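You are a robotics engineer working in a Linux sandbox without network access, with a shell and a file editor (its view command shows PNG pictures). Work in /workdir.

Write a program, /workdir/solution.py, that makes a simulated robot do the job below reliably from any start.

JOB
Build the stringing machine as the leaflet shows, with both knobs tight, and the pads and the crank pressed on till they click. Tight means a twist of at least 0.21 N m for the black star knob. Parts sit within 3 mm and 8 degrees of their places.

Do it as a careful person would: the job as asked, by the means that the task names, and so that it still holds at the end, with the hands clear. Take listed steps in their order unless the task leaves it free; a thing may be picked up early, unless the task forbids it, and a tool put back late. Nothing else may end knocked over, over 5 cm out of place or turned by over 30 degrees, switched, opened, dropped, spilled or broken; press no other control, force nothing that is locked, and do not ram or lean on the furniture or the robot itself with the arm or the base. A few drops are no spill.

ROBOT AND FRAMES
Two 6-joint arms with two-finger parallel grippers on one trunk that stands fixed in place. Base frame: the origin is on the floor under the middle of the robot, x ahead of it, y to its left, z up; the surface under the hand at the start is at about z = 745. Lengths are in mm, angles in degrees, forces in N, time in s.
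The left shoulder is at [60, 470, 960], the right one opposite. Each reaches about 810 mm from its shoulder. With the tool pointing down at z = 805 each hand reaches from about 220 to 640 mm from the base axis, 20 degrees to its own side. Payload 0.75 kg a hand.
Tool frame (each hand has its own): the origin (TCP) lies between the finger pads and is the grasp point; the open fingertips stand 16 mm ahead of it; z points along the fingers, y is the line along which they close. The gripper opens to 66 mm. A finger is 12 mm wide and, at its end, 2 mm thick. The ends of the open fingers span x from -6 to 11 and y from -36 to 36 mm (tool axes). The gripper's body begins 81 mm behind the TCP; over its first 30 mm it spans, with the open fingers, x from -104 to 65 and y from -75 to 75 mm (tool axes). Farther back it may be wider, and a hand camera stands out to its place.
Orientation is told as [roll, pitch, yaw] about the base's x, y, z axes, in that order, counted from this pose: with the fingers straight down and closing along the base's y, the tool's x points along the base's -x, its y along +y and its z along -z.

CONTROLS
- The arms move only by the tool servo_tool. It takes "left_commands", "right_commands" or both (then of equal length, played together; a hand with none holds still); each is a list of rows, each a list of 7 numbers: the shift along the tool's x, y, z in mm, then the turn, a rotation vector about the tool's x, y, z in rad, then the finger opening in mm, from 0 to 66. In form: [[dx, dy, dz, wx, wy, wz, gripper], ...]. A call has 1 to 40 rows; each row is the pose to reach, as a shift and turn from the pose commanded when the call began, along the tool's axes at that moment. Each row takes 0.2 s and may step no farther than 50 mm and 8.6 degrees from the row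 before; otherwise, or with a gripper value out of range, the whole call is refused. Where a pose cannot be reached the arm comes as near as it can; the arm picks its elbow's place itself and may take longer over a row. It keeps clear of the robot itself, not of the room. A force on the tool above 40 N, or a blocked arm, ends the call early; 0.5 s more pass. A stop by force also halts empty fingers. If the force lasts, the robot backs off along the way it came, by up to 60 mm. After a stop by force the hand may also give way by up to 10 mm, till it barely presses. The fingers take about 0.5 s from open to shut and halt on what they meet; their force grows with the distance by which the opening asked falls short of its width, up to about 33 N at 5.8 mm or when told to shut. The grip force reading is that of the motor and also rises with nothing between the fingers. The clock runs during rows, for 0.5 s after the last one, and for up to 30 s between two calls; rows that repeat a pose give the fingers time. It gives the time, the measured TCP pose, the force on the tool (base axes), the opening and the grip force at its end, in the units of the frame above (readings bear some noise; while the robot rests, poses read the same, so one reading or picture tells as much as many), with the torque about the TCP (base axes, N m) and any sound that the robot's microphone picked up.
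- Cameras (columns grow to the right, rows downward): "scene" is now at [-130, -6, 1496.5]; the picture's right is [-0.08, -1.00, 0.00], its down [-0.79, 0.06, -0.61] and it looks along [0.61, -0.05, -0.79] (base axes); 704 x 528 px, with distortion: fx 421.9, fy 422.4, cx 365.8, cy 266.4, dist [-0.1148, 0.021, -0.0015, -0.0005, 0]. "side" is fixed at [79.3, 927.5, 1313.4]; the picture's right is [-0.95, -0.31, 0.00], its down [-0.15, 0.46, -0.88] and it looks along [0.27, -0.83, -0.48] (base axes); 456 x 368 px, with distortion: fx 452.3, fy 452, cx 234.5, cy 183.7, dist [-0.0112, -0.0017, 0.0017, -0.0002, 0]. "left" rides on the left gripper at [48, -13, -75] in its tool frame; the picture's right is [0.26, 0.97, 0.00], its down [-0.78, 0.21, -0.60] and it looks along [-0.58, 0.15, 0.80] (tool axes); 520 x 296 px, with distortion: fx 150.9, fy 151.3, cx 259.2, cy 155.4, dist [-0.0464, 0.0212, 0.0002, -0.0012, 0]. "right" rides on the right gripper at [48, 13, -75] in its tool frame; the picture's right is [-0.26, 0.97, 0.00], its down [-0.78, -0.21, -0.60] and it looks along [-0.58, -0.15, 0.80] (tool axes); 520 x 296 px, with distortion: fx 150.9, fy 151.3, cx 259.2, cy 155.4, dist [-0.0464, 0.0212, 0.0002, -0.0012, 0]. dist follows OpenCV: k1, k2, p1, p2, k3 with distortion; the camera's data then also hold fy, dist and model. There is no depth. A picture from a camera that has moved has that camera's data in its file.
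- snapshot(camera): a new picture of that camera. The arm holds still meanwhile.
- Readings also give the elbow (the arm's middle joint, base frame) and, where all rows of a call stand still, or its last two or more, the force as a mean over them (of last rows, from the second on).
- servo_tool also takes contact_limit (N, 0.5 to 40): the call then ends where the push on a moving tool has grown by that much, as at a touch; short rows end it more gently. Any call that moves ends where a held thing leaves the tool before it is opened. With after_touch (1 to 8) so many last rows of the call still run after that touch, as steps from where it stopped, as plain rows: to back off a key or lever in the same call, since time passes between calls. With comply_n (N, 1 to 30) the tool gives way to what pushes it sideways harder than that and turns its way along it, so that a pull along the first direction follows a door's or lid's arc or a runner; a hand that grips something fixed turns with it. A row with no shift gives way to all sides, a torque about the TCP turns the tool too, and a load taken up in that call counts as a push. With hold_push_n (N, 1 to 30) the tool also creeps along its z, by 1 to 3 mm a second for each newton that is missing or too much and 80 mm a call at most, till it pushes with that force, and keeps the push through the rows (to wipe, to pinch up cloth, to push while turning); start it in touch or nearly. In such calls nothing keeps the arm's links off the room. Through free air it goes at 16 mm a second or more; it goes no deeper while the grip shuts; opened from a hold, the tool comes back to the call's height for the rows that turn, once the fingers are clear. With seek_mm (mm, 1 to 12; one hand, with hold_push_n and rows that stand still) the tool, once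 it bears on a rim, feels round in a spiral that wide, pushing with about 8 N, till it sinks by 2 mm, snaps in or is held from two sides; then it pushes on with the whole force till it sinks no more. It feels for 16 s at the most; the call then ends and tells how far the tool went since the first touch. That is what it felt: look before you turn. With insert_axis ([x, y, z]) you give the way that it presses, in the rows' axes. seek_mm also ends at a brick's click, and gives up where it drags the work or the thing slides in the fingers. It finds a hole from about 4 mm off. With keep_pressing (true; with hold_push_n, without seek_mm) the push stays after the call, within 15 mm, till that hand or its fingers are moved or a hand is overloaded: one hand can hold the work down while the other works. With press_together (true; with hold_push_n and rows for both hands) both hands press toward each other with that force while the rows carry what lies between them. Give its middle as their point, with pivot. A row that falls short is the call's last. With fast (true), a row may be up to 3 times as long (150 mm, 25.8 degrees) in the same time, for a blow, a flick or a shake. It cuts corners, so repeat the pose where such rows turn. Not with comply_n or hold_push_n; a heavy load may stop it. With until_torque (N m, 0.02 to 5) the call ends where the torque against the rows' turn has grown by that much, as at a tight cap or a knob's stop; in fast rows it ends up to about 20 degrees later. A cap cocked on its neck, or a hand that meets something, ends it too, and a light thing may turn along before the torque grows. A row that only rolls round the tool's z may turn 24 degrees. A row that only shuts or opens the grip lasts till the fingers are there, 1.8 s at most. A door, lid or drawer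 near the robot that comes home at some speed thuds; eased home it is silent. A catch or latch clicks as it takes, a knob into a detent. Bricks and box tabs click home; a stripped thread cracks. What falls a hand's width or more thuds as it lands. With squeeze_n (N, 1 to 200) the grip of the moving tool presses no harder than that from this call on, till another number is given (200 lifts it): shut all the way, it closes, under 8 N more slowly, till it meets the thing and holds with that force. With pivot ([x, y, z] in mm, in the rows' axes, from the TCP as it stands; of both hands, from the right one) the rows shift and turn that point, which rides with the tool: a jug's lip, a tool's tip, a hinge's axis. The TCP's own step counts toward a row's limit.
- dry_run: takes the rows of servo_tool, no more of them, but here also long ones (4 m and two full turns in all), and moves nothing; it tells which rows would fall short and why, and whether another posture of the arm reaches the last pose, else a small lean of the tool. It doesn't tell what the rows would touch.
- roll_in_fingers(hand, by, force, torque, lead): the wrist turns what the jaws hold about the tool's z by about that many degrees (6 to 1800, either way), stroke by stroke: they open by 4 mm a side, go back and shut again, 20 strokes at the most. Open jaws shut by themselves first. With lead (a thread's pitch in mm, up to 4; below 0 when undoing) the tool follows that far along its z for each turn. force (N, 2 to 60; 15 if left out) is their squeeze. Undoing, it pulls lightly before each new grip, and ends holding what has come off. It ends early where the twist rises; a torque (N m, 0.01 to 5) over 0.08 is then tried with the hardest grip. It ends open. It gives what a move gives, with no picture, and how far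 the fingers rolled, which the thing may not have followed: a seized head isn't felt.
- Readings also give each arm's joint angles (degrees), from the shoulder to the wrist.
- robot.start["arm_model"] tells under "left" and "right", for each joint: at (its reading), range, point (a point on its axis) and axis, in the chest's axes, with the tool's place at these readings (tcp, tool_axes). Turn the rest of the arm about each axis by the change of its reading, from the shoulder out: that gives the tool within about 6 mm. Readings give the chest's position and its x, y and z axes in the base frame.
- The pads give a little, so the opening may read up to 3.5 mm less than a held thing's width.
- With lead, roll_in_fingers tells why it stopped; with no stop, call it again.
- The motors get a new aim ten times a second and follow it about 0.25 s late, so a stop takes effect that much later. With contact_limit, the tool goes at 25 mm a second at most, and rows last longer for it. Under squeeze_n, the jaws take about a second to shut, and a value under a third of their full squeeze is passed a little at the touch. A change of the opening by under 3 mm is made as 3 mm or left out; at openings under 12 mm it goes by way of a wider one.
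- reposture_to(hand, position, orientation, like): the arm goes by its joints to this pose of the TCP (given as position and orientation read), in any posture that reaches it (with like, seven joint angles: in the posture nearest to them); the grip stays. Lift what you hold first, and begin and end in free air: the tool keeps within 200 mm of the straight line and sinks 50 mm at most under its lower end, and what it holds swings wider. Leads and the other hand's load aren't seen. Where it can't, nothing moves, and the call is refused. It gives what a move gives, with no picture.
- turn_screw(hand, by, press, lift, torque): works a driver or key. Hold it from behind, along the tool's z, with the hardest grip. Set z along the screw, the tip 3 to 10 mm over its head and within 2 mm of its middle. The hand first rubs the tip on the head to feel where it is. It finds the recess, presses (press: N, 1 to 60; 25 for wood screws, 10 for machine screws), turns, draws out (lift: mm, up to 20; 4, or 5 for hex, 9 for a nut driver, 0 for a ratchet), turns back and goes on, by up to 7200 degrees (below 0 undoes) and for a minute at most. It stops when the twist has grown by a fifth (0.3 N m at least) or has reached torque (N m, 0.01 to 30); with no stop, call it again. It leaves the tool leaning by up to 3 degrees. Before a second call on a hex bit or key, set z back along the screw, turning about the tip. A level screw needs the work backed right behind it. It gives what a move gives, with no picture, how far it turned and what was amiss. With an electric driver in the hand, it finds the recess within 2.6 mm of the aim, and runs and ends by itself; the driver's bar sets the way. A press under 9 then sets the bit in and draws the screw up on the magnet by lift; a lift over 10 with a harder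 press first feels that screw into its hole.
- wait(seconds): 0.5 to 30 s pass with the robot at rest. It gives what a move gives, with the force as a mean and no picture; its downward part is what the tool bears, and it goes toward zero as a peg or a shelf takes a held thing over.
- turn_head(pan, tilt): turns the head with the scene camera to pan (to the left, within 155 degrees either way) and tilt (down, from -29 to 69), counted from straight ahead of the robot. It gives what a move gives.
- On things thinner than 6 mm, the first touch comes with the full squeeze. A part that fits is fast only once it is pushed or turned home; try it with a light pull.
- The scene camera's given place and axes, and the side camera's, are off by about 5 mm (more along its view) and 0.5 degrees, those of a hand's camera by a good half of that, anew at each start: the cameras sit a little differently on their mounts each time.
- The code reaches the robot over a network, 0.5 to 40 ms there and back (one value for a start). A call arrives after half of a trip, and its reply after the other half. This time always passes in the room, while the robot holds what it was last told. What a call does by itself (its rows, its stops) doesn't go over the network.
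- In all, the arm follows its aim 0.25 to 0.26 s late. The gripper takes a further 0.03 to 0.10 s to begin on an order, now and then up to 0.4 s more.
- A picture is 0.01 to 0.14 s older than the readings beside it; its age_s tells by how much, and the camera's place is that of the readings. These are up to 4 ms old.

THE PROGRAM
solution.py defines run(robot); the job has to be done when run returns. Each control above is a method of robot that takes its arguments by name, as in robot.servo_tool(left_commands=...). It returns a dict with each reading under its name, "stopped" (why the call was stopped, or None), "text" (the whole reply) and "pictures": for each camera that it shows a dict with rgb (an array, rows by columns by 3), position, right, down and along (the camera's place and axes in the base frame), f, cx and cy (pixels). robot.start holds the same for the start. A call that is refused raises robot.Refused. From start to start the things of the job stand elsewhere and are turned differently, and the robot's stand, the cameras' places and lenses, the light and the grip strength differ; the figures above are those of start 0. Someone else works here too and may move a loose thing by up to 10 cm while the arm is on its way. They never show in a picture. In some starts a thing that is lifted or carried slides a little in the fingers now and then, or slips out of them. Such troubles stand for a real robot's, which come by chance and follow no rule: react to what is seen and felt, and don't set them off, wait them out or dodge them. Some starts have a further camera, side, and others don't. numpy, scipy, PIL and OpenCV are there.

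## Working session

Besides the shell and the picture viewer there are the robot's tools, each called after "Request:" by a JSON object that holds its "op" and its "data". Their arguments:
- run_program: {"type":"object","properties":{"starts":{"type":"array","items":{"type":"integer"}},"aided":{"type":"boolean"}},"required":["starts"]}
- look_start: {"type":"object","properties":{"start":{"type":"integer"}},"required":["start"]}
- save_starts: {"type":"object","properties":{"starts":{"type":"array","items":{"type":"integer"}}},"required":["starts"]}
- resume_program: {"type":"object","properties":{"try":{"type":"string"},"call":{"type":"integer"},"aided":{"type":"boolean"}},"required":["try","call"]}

Start 0 reads:
t: 0.0
left_position: [273.8, 93.3, 1054.9]
left_orientation: [1.1, 0.6, -0.2]
left_contact_force: [-0.2, 0.8, 0.2]
left_ft_torque: [-0.02, -0.02, 0.01]
left_finger_gap: 65.9
left_grasp_force: 0.1
left_joint angles: [60.4, 15.6, 0.0, 70.2, 0.0, 95.4, 60.2]
left_elbow: [127.9, 350.0, 1233.0]
right_position: [377.6, -177.3, 1002.1]
right_orientation: [-0.9, 0.9, 0.2]
right_contact_force: [-0.6, -0.3, 0.1]
right_ft_torque: [0.01, 0.0, 0.01]
right_finger_gap: 65.9
right_grasp_force: 0.0
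right_joint angles: [42.7, 15.6, 0.0, 80.3, 0.0, 85.4, 42.4]
right_elbow: [162.0, -375.9, 1233.0]
chest position: [0.3, 0.1, 960.2]
chest axes: [[1.0, 0.0, 0.0], [0.0, 1.0, 0.0], [0.0, 0.0, 1.0]]
head pan, tilt: [-4.4, 52.1]
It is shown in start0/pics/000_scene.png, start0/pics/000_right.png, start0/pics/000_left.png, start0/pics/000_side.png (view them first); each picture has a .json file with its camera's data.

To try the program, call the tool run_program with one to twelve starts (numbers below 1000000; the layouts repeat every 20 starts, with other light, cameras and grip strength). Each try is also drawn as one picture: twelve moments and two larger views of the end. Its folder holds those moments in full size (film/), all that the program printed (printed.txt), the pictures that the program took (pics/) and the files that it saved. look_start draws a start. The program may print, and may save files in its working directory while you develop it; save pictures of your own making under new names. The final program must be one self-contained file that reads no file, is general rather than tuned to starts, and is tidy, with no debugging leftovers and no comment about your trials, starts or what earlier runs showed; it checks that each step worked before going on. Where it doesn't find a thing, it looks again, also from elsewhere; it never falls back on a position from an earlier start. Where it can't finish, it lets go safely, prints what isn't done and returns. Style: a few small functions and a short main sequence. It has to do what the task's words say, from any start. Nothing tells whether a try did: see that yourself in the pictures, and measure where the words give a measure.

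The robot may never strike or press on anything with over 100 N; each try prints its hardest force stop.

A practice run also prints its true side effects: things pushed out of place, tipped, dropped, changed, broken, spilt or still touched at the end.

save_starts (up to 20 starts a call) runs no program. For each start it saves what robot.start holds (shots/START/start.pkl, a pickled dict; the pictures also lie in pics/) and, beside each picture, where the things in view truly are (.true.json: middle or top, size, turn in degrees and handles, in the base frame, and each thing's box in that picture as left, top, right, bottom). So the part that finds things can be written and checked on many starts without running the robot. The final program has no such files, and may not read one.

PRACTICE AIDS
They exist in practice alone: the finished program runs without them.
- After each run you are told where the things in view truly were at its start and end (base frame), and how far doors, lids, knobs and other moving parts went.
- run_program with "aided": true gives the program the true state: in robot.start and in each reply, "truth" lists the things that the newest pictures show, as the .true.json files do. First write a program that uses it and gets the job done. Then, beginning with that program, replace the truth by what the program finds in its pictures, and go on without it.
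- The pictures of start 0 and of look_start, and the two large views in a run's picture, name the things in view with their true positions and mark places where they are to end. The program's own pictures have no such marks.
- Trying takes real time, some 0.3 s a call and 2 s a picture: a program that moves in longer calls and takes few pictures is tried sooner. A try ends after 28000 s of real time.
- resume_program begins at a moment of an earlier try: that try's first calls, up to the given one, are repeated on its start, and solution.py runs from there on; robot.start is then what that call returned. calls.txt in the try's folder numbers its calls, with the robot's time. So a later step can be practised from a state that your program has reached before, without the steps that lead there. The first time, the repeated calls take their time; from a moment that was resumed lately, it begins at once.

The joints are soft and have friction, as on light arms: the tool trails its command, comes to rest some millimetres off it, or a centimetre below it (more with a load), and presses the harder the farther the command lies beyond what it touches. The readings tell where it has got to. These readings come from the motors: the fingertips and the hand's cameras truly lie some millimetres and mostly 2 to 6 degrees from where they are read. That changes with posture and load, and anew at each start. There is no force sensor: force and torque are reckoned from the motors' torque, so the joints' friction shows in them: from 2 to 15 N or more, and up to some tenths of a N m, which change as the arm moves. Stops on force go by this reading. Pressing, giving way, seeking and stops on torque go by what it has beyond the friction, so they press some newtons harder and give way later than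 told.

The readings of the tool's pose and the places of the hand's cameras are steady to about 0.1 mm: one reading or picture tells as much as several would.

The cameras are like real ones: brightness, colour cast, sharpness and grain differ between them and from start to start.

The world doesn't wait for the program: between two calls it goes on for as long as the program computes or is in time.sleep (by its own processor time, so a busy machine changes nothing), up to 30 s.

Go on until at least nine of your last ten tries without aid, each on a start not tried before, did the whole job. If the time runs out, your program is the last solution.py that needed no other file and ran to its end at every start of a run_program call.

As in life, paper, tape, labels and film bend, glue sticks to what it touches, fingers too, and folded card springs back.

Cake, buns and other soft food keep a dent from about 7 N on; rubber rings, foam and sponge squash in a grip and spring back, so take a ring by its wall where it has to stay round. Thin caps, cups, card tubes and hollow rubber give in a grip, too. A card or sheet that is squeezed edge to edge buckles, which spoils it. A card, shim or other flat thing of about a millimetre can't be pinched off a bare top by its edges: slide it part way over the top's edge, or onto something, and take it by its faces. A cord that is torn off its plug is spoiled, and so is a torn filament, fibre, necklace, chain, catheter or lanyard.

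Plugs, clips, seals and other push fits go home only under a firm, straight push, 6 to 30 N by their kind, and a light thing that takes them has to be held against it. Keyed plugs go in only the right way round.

```bash
cd /workdir; ls -laR . | head -50; cat start0/pics/*.json
```

```text
.:
total 16
drwxr-xr-x  4 agent agent 4096 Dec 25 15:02 .
drwxr-xr-x 22 root  root  4096 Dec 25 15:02 ..
drwxr-xr-x  2 agent agent 4096 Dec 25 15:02 pics
drwxr-xr-x  3 agent agent 4096 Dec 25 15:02 start0

./pics:
total 8
drwxr-xr-x 2 agent agent 4096 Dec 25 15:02 .
drwxr-xr-x 4 agent agent 4096 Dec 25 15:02 ..

./start0:
total 12
drwxr-xr-x 3 agent agent 4096 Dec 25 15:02 .
drwxr-xr-x 4 agent agent 4096 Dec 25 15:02 ..
drwxr-xr-x 2 agent agent 4096 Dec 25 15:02 pics

./start0/pics:
total 1300
drwxr-xr-x 2 agent agent   4096 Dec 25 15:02 .
drwxr-xr-x 3 agent agent   4096 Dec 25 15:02 ..
-rw-r--r-- 1 agent agent    273 Jan  1  1970 000_left.json
-rw-r--r-- 1 agent agent 261274 Jan  1  1970 000_left.png
-rw-r--r-- 1 agent agent    278 Jan  1  1970 000_right.json
-rw-r--r-- 1 agent agent 227473 Jan  1  1970 000_right.png
-rw-r--r-- 1 agent agent    274 Jan  1  1970 000_scene.json
-rw-r--r-- 1 agent agent 560282 Jan  1  1970 000_scene.png
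-rw-r--r-- 1 agent agent    274 Jan  1  1970 000_side.json
-rw-r--r-- 1 agent agent 250414 Jan  1  1970 000_side.png
{"position": [226.7, 79.2, 1130.0], "right": [-0.2529, 0.9673, 0.0205], "down": [0.7825, 0.192, 0.5923], "along": [0.5689, 0.1658, -0.8055], "f": 150.9, "cx": 259.2, "cy": 155.4, "fy": 151.3, "dist": [-0.0464, 0.0212, 0.0002, -0.0012, 0], "model": "radial", "age_s": 0.025}{"position": [330.5, -164.6, 1078.1], "right": [0.2522, 0.9675, -0.0195], "down": [0.7861, -0.1931, 0.5872], "along": [0.5643, -0.1634, -0.8093], "f": 150.9, "cx": 259.2, "cy": 155.4, "fy": 151.3, "dist": [-0.0464, 0.0212, 0.0002, -0.0012, 0], "model": "radial", "age_s": 0.017}{"position": [-130.0, -6.0, 1496.5], "right": [-0.0773, -0.997, 0.0], "down": [-0.7869, 0.061, -0.6141], "along": [0.6123, -0.0475, -0.7892], "f": 421.9, "cx": 365.8, "cy": 266.4, "fy": 422.4, "dist": [-0.1148, 0.021, -0.0015, -0.0005, 0], "model": "radial", "age_s": 0.034}{"position": [79.3, 927.5, 1313.4], "right": [-0.952, -0.306, 0.0], "down": [-0.1475, 0.4589, -0.8761], "along": [0.2681, -0.8341, -0.4821], "f": 452.3, "cx": 234.5, "cy": 183.7, "fy": 452.0, "dist": [-0.0112, -0.0017, 0.0017, -0.0002, 0], "model": "radial", "age_s": 0.066}
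```

View /workdir/start0/pics/000_scene.png

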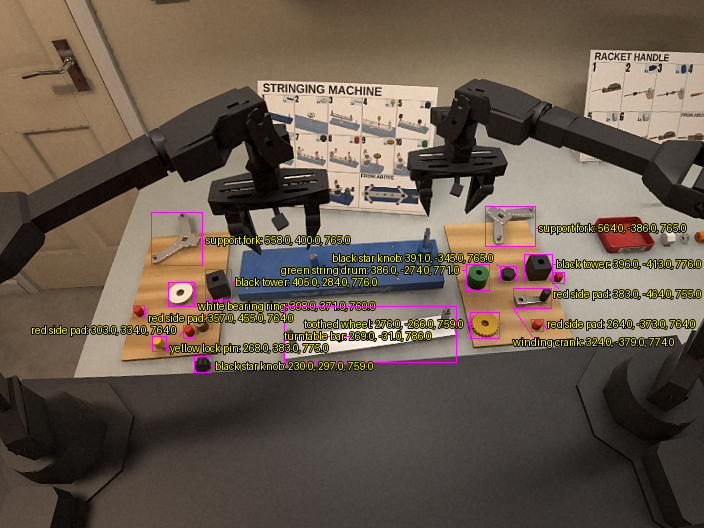

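View /workdir/start0/pics/000_right.png

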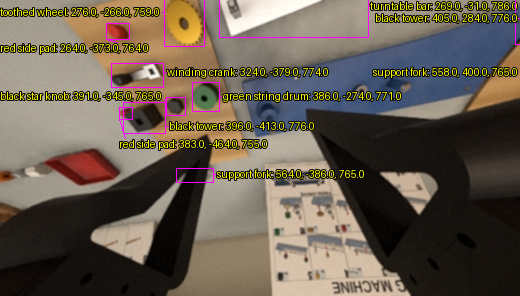

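View /workdir/start0/pics/000_left.png

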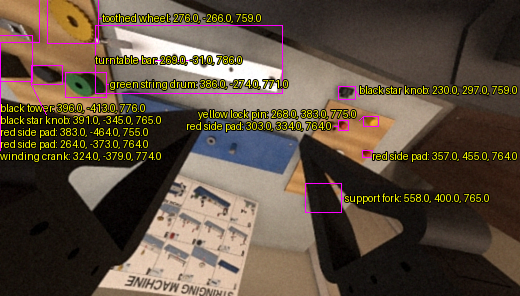

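View /workdir/start0/pics/000_side.png

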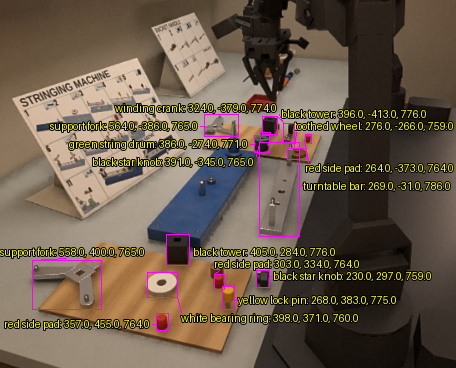

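Request:
{"op": "save_starts", "data": {"starts": [0,1,2,3,4,5,6,7,8,9,10,11,12,13,14,15,16,17,18,19]}}

```text
shots/0: start.pkl, pics/000_scene.true.json, pics/000_right.true.json, pics/000_left.true.json, pics/000_side.true.json
shots/1: start.pkl, pics/000_scene.true.json, pics/000_right.true.json, pics/000_left.true.json, pics/000_side.true.json
shots/2: start.pkl, pics/000_scene.true.json, pics/000_right.true.json, pics/000_left.true.json, pics/000_side.true.json
shots/3: start.pkl, pics/000_scene.true.json, pics/000_right.true.json, pics/000_left.true.json, pics/000_side.true.json
shots/4: start.pkl, pics/000_scene.true.json, pics/000_right.true.json, pics/000_left.true.json, pics/000_side.true.json
shots/5: start.pkl, pics/000_scene.true.json, pics/000_right.true.json, pics/000_left.true.json, pics/000_side.true.json
shots/6: start.pkl, pics/000_scene.true.json, pics/000_right.true.json, pics/000_left.true.json, pics/000_side.true.json
shots/7: start.pkl, pics/000_scene.true.json, pics/000_right.true.json, pics/000_left.true.json, pics/000_side.true.json
shots/8: start.pkl, pics/000_scene.true.json, pics/000_right.true.json, pics/000_left.true.json, pics/000_side.true.json
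shots/9: start.pkl, pics/000_scene.true.json, pics/000_right.true.json, pics/000_left.true.json, pics/000_side.true.json
shots/10: start.pkl, pics/000_scene.true.json, pics/000_right.true.json, pics/000_left.true.json, pics/000_side.true.json
shots/11: start.pkl, pics/000_scene.true.json, pics/000_right.true.json, pics/000_left.true.json, pics/000_side.true.json
shots/12: start.pkl, pics/000_scene.true.json, pics/000_right.true.json, pics/000_left.true.json, pics/000_side.true.json
shots/13: start.pkl, pics/000_scene.true.json, pics/000_right.true.json, pics/000_left.true.json, pics/000_side.true.json
shots/14: start.pkl, pics/000_scene.true.json, pics/000_right.true.json, pics/000_left.true.json, pics/000_side.true.json
shots/15: start.pkl, pics/000_scene.true.json, pics/000_right.true.json, pics/000_left.true.json, pics/000_side.true.json
shots/16: start.pkl, pics/000_scene.true.json, pics/000_right.true.json, pics/000_left.true.json, pics/000_side.true.json
shots/17: start.pkl, pics/000_scene.true.json, pics/000_right.true.json, pics/000_left.true.json, pics/000_side.true.json
shots/18: start.pkl, pics/000_scene.true.json, pics/000_right.true.json, pics/000_left.true.json, pics/000_side.true.json
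shots/19: start.pkl, pics/000_scene.true.json, pics/000_right.true.json, pics/000_left.true.json, pics/000_side.true.json
```

```bash
cd /workdir; nproc; free -g; python3 -c "import cv2,scipy,numpy,sys;print(cv2.__version__,scipy.__version__,numpy.__version__,sys.version)"; pip list 2>/dev/null | head -50
```

```text
2
               total        used        free      shared  buff/cache   available
Mem:               3           0           3           0           0           3
Swap:              0           0           0
4.12.0 1.16.1 2.3.5 3.13.15 (main, Aug  5 2026, 12:25:43) [GCC 15.3.0]
```

```bash
cd /workdir; ls -R shots/0; cat shots/0/pics/000_scene.true.json; python3 -c "
import pickle
s=pickle.load(open('shots/0/start.pkl','rb'))
for k,v in s.items():
    if k=='pictures':
        for c,p in v.items(): print(c,{a:(b.shape if hasattr(b,'shape') and b.ndim>1 else b) for a,b in p.items()})
    else: print(k,repr(v))
"; which gcc g++ cc; python3 -c "import matplotlib" ; python3 -c "import torch"; python3 -c "import sklearn"
```

```text
shots/0:
pics
start.pkl

shots/0/pics:
000_left.json
000_left.png
000_left.true.json
000_right.json
000_right.png
000_right.true.json
000_scene.json
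000_scene.png
000_scene.true.json
000_side.json
000_side.png
000_side.true.json
{"time_s": 0.0, "things": [{"name": "white bearing ring", "centre": [398.0, 371.0, 760.0], "size": [54.0, 54.0, 12.0], "yaw": -71.0, "tilt": 0, "foot_top_z": [754.0, 766.0], "box": [168, 282, 194, 306]}, {"name": "turntable bar", "centre": [269.0, -31.0, 786.0], "size": [340.0, 48.0, 82.0], "yaw": 95.0, "tilt": 0, "foot_top_z": [745.0, 827.0], "box": [284, 306, 456, 362]}, {"name": "yellow lock pin", "centre": [268.0, 383.0, 775.0], "size": [20.0, 20.0, 42.0], "yaw": 95.0, "tilt": 0, "foot_top_z": [754.0, 796.0], "box": [152, 336, 166, 351]}, {"name": "black tower", "centre": [405.0, 284.0, 776.0], "size": [40.0, 40.0, 45.0], "yaw": 18.0, "tilt": 0, "foot_top_z": [754.0, 799.0], "box": [205, 269, 231, 300]}, {"name": "support fork", "centre": [558.0, 400.0, 765.0], "size": [90.0, 162.0, 22.0], "yaw": 74.0, "tilt": 0, "foot_top_z": [754.0, 776.0], "box": [151, 212, 202, 265]}, {"name": "black tower", "centre": [396.0, -413.0, 776.0], "size": [40.0, 40.0, 45.0], "yaw": 90.0, "tilt": 0, "foot_top_z": [754.0, 799.0], "box": [524, 254, 552, 281]}, {"name": "support fork", "centre": [564.0, -386.0, 765.0], "size": [90.0, 162.0, 22.0], "yaw": -140.0, "tilt": 0, "foot_top_z": [754.0, 776.0], "box": [485, 206, 535, 246]}, {"name": "toothed wheel", "centre": [276.0, -266.0, 759.0], "size": [56.0, 56.0, 10.0], "yaw": 161.0, "tilt": 0, "foot_top_z": [754.0, 764.0], "box": [470, 312, 499, 338]}, {"name": "green string drum", "centre": [386.0, -274.0, 771.0], "size": [44.0, 44.0, 34.0], "yaw": 90.0, "tilt": 0, "foot_top_z": [754.0, 788.0], "box": [466, 264, 489, 290]}, {"name": "black star knob", "centre": [230.0, 297.0, 759.0], "size": [32.0, 28.0, 22.0], "yaw": 100.0, "tilt": 90, "foot_top_z": [745.0, 773.0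], "box": [194, 356, 211, 372]}, {"name": "red side pad", "centre": [303.0, 334.0, 764.0], "size": [18.0, 18.0, 20.0], "yaw": 141.0, "tilt": 0, "foot_top_z": [754.0, 774.0], "box": [183, 325, 195, 338]}, {"name": "red side pad", "centre": [357.0, 455.0, 764.0], "size": [18.0, 18.0, 20.0], "yaw": 106.0, "tilt": 0, "foot_top_z": [754.0, 774.0], "box": [133, 305, 144, 317]}, {"name": "black star knob", "centre": [391.0, -345.0, 765.0], "size": [32.0, 28.0, 22.0], "yaw": 90.0, "tilt": 0, "foot_top_z": [754.0, 776.0], "box": [500, 266, 516, 281]}, {"name": "red side pad", "centre": [383.0, -464.0, 755.0], "size": [18.0, 18.0, 20.0], "yaw": -12.0, "tilt": 0, "foot_top_z": [745.0, 765.0], "box": [553, 272, 564, 283]}, {"name": "red side pad", "centre": [264.0, -373.0, 764.0], "size": [18.0, 18.0, 20.0], "yaw": -9.0, "tilt": 0, "foot_top_z": [754.0, 774.0], "box": [531, 319, 543, 331]}, {"name": "winding crank", "centre": [324.0, -379.0, 774.0], "size": [71.0, 22.0, 40.0], "yaw": -90.0, "tilt": 0, "foot_top_z": [754.0, 794.0], "box": [513, 288, 551, 308]}]}stopped None
text 't: 0.0\nleft_position: [273.8, 93.3, 1054.9]\nleft_orientation: [1.1, 0.6, -0.2]\nleft_contact_force: [-0.2, 0.8, 0.2]\nleft_ft_torque: [-0.02, -0.02, 0.01]\nleft_finger_gap: 65.9\nleft_grasp_force: 0.1\nleft_joint angles: [60.4, 15.6, 0.0, 70.2, 0.0, 95.4, 60.2]\nleft_elbow: [127.9, 350.0, 1233.0]\nright_position: [377.6, -177.3, 1002.1]\nright_orientation: [-0.9, 0.9, 0.2]\nright_contact_force: [-0.6, -0.3, 0.1]\nright_ft_torque: [0.01, 0.0, 0.01]\nright_finger_gap: 65.9\nright_grasp_force: 0.0\nright_joint angles: [42.7, 15.6, 0.0, 80.3, 0.0, 85.4, 42.4]\nright_elbow: [162.0, -375.9, 1233.0]\nchest position: [0.3, 0.1, 960.2]\nchest axes: [[1.0, 0.0, 0.0], [0.0, 1.0, 0.0], [0.0, 0.0, 1.0]]\nhead pan, tilt: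 [-4.4, 52.1]'
t 0.0
left_position [273.8, 93.3, 1054.9]
left_orientation [1.1, 0.6, -0.2]
left_contact_force [-0.2, 0.8, 0.2]
left_ft_torque [-0.02, -0.02, 0.01]
left_finger_gap 65.9
left_grasp_force 0.1
left_joint angles [60.4, 15.6, 0.0, 70.2, 0.0, 95.4, 60.2]
left_elbow [127.9, 350.0, 1233.0]
right_position [377.6, -177.3, 1002.1]
right_orientation [-0.9, 0.9, 0.2]
right_contact_force [-0.6, -0.3, 0.1]
right_ft_torque [0.01, 0.0, 0.01]
right_finger_gap 65.9
right_grasp_force 0.0
right_joint angles [42.7, 15.6, 0.0, 80.3, 0.0, 85.4, 42.4]
right_elbow [162.0, -375.9, 1233.0]
chest position [0.3, 0.1, 960.2]
chest axes [[1.0, 0.0, 0.0], [0.0, 1.0, 0.0], [0.0, 0.0, 1.0]]
head pan, tilt [-4.4, 52.1]
scene {'position': array([-130. ,   -6. , 1496.5]), 'right': array([-0.0773, -0.997 ,  0.    ]), 'down': array([-0.7869,  0.061 , -0.6141]), 'along': array([ 0.6123, -0.0475, -0.7892]), 'f': 421.9, 'cx': 365.8, 'cy': 266.4, 'fy': 422.4, 'dist': array([-0.1148,  0.021 , -0.0015, -0.0005,  0.    ]), 'model': 'radial', 'age_s': 0.034, 'rgb': (528, 704, 3)}
right {'position': array([ 330.5, -164.6, 1078.1]), 'right': array([ 0.2522,  0.9675, -0.0195]), 'down': array([ 0.7861, -0.1931,  0.5872]), 'along': array([ 0.5643, -0.1634, -0.8093]), 'f': 150.9, 'cx': 259.2, 'cy': 155.4, 'fy': 151.3, 'dist': array([-0.0464,  0.0212,  0.0002, -0.0012,  0.    ]), 'model': 'radial', 'age_s': 0.017, 'rgb': (296, 520, 3)}
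left {'position': array([ 226.7,   79.2, 1130. ]), 'right': array([-0.2529,  0.9673,  0.0205]), 'down': array([0.7825, 0.192 , 0.5923]), 'along': array([ 0.5689,  0.1658, -0.8055]), 'f': 150.9, 'cx': 259.2, 'cy': 155.4, 'fy': 151.3, 'dist': array([-0.0464,  0.0212,  0.0002, -0.0012,  0.    ]), 'model': 'radial', 'age_s': 0.025, 'rgb': (296, 520, 3)}
side {'position': array([  79.3,  927.5, 1313.4]), 'right': array([-0.952, -0.306,  0.   ]), 'down': array([-0.1475,  0.4589, -0.8761]), 'along': array([ 0.2681, -0.8341, -0.4821]), 'f': 452.3, 'cx': 234.5, 'cy': 183.7, 'fy': 452.0, 'dist': array([-0.0112, -0.0017,  0.0017, -0.0002,  0.    ]), 'model': 'radial', 'age_s': 0.066, 'rgb': (368, 456, 3)}
arm_model {'left': {'at': [60.41, 15.65, 0.0, 70.17, 0.01, 95.41, 60.19], 'range': [[-175.0, 175.0], [-104.0, 70.0], [0.0, 0.0], [2.0, 178.0], [-175.0, 175.0], [-105.0, 126.0], [-175.0, 175.0]], 'point': [[60.0, 470.0, -48.1], [60.0, 470.0, 0.0], [60.0, 470.0, 0.0], [128.3, 349.8, 272.8], [226.8, 176.3, 287.4], [276.0, 89.6, 294.7], [274.9, 91.5, 190.0]], 'axis': [[0.0, 0.0, -1.0], [0.8696, 0.4938, 0.0], [0.0, 0.0, 0.0], [0.8696, 0.4938, 0.0], [-0.4924, 0.8673, -0.0729], [0.8696, 0.4937, -0.0002], [0.0108, -0.0186, 0.9998]], 'slides': [False, False, False, False, False, False, False], 'tcp': [273.9, 93.3, 95.0], 'tool_axes': [[-0.9999, 0.003, 0.0101], [0.0032, 0.9998, 0.0185], [-0.01, 0.0186, -0.9998]]}, 'right': {'at': [42.67, 15.62, 0.0, 80.32, -0.02, 85.36, 42.41], 'range': [[-175.0, 175.0], [-104.0, 70.0], [0.0, 0.0], [2.0, 178.0], [-175.0, 175.0], [-105.0, 126.0], [-175.0, 175.0]], 'point': [[60.0, -470.0, -48.0], [60.0, -470.0, 0.0], [60.0, -470.0, 0.0], [161.6, -376.4, 272.9], [307.8, -241.5, 252.2], [381.0, -174.1, 241.8], [379.2, -175.8, 137.1]], 'axis': [[0.0, 0.0, 1.0],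 [-0.6778, 0.7353, 0.0], [0.0, 0.0, 0.0], [-0.6778, 0.7353, 0.0], [0.7313, 0.6741, -0.1035], [-0.6778, 0.7352, -0.0004], [-0.0165, -0.0157, -0.9997]], 'slides': [False, False, False, False, False, False, False], 'tcp': [377.7, -177.3, 42.1], 'tool_axes': [[-0.9999, -0.0036, 0.0157], [-0.0039, 0.9999, -0.0156], [-0.0157, -0.0157, -0.9998]]}}which: no gcc in (/usr/local/sbin:/usr/local/bin:/usr/sbin:/usr/bin:/sbin:/bin)
which: no g++ in (/usr/local/sbin:/usr/local/bin:/usr/sbin:/usr/bin:/sbin:/bin)
which: no cc in (/usr/local/sbin:/usr/local/bin:/usr/sbin:/usr/bin:/sbin:/bin)
Traceback (most recent call last):
  File "<string>", line 1, in <module>
    import matplotlib
ModuleNotFoundError: No module named 'matplotlib'
Traceback (most recent call last):
  File "<string>", line 1, in <module>
    import torch
ModuleNotFoundError: No module named 'torch'
Traceback (most recent call last):
  File "<string>", line 1, in <module>
    import sklearn
ModuleNotFoundError: No module named 'sklearn'
```

```bash
cd /workdir; mkdir -p v; python3 -c "
import pickle,cv2,numpy as np
ims=[]
for i in range(20):
    s=pickle.load(open(f'shots/{i}/start.pkl','rb'))
    im=s['pictures']['scene']['rgb'][:,:,::-1].copy()
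    print(i,im.shape,list(s['pictures']), s['pictures']['scene']['position'], s['pictures']['scene']['f'],s['left_position'],s['right_position'],s.get('head pan, tilt'))
    cv2.putText(im,str(i),(10,30),0,1,(0,255,0),2)
    ims.append(im)
for k in range(5):
    a=ims[4*k:4*k+4]
    cv2.imwrite(f'v/sc{k}.png',np.vstack([np.hstack(a[:2]),np.hstack(a[2:])]))
"
```

```text
0 (528, 704, 3) ['scene', 'right', 'left', 'side'] [-130.    -6.  1496.5] 421.9 [273.8, 93.3, 1054.9] [377.6, -177.3, 1002.1] [-4.4, 52.1]
1 (528, 704, 3) ['scene', 'right', 'left', 'side'] [-123.5    1.9 1506. ] 359.1 [320.4, 151.7, 1017.6] [334.5, -113.1, 1023.0] [1.4, 45.4]
2 (528, 704, 3) ['scene', 'right', 'left', 'side'] [-132.8   -2.  1492.7] 406.4 [324.2, 142.9, 1059.8] [308.4, -172.8, 1051.4] [-1.6, 55.0]
3 (528, 704, 3) ['scene', 'right', 'left', 'side'] [-138.4   12.7 1487.8] 386.7 [346.3, 234.7, 1042.8] [346.4, -62.8, 1027.4] [10.5, 58.9]
4 (528, 704, 3) ['scene', 'right', 'left', 'side'] [-141.1   -2.4 1484.1] 328.5 [350.7, 36.3, 966.3] [387.5, -266.0, 1001.5] [-2.1, 62.0]
5 (528, 704, 3) ['scene', 'right', 'left', 'side'] [-129.2  -23.  1502.1] 365.3 [286.9, -27.5, 990.6] [395.4, -400.3, 999.8] [-16.5, 48.1]
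6 (528, 704, 3) ['scene', 'right', 'left', 'side'] [-138.4   -6.9 1486.9] 349.9 [274.4, 92.6, 1085.5] [385.7, -157.9, 968.6] [-5.7, 59.6]
7 (528, 704, 3) ['scene', 'right', 'left', 'side'] [-1.4030e+02  9.0000e-01  1.4847e+03] 423.8 [364.3, 204.7, 1049.2] [337.8, -100.3, 1007.2] [0.8, 61.5]
8 (528, 704, 3) ['scene', 'right', 'left', 'side'] [-131.2    5.  1494.9] 431.7 [300.0, 188.7, 1080.0] [334.9, -108.6, 1045.5] [3.8, 53.3]
9 (528, 704, 3) ['scene', 'right', 'left', 'side'] [-1.3030e+02  1.3000e+00  1.4959e+03] 403.9 [326.0, 137.4, 1013.2] [339.6, -92.8, 1008.3] [1.0, 52.6]
10 (528, 704, 3) ['scene', 'right', 'left', 'side'] [-135.3   -6.2 1490.2] 425.5 [347.8, 54.4, 967.3] [363.4, -206.1, 1045.5] [-5.0, 57.0]
11 (528, 704, 3) ['scene', 'right', 'left', 'side'] [-1.3870e+02  1.3000e+00  1.4865e+03] 417.9 [318.1, 155.3, 1050.7] [326.1, -136.4, 994.6] [1.1, 60.0]
12 (528, 704, 3) ['scene', 'right', 'left', 'side'] [-126.   -11.4 1503.2] 406.1 [349.7, 44.0, 967.0] [300.9, -187.1, 1088.9] [-8.0, 47.3]
13 (528, 704, 3) ['scene', 'right', 'left', 'side'] [-128.1  -16.6 1501.3] 336.9 [284.6, 51.3, 1051.6] [394.2, -470.7, 1034.4] [-11.9, 48.6]
14 (528, 704, 3) ['scene', 'right', 'left', 'side'] [-125.2   -9.  1504. ] 337.5 [344.9, 74.0, 1037.9] [439.8, -379.5, 1036.9] [-6.2, 46.8]
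15 (528, 704, 3) ['scene', 'right', 'left', 'side'] [-127.8    6.6 1499.7] 362.8 [349.4, 228.5, 1000.3] [335.3, -110.1, 1039.4] [4.8, 49.8]
16 (528, 704, 3) ['scene', 'right', 'left', 'side'] [-133.9   -8.7 1492.1] 431.6 [349.6, 42.5, 966.1] [340.3, -243.6, 1032.4] [-6.7, 55.5]
17 (528, 704, 3) ['scene', 'right', 'left', 'side'] [-1.3470e+02 -1.1000e+00  1.4905e+03] 336.9 [342.4, 86.3, 1017.6] [314.1, -162.8, 1054.2] [-0.9, 56.7]
18 (528, 704, 3) ['scene', 'right', 'left', 'side'] [-141.1   -9.3 1484.5] 413.7 [343.5, 83.0, 1030.7] [365.8, -202.0, 1028.2] [-8.0, 61.6]
19 (528, 704, 3) ['scene', 'right', 'left', 'side'] [-128.8   -7.8 1498.5] 396.2 [350.0, 38.3, 966.8] [447.5, -360.0, 999.3] [-5.7, 50.7]
```

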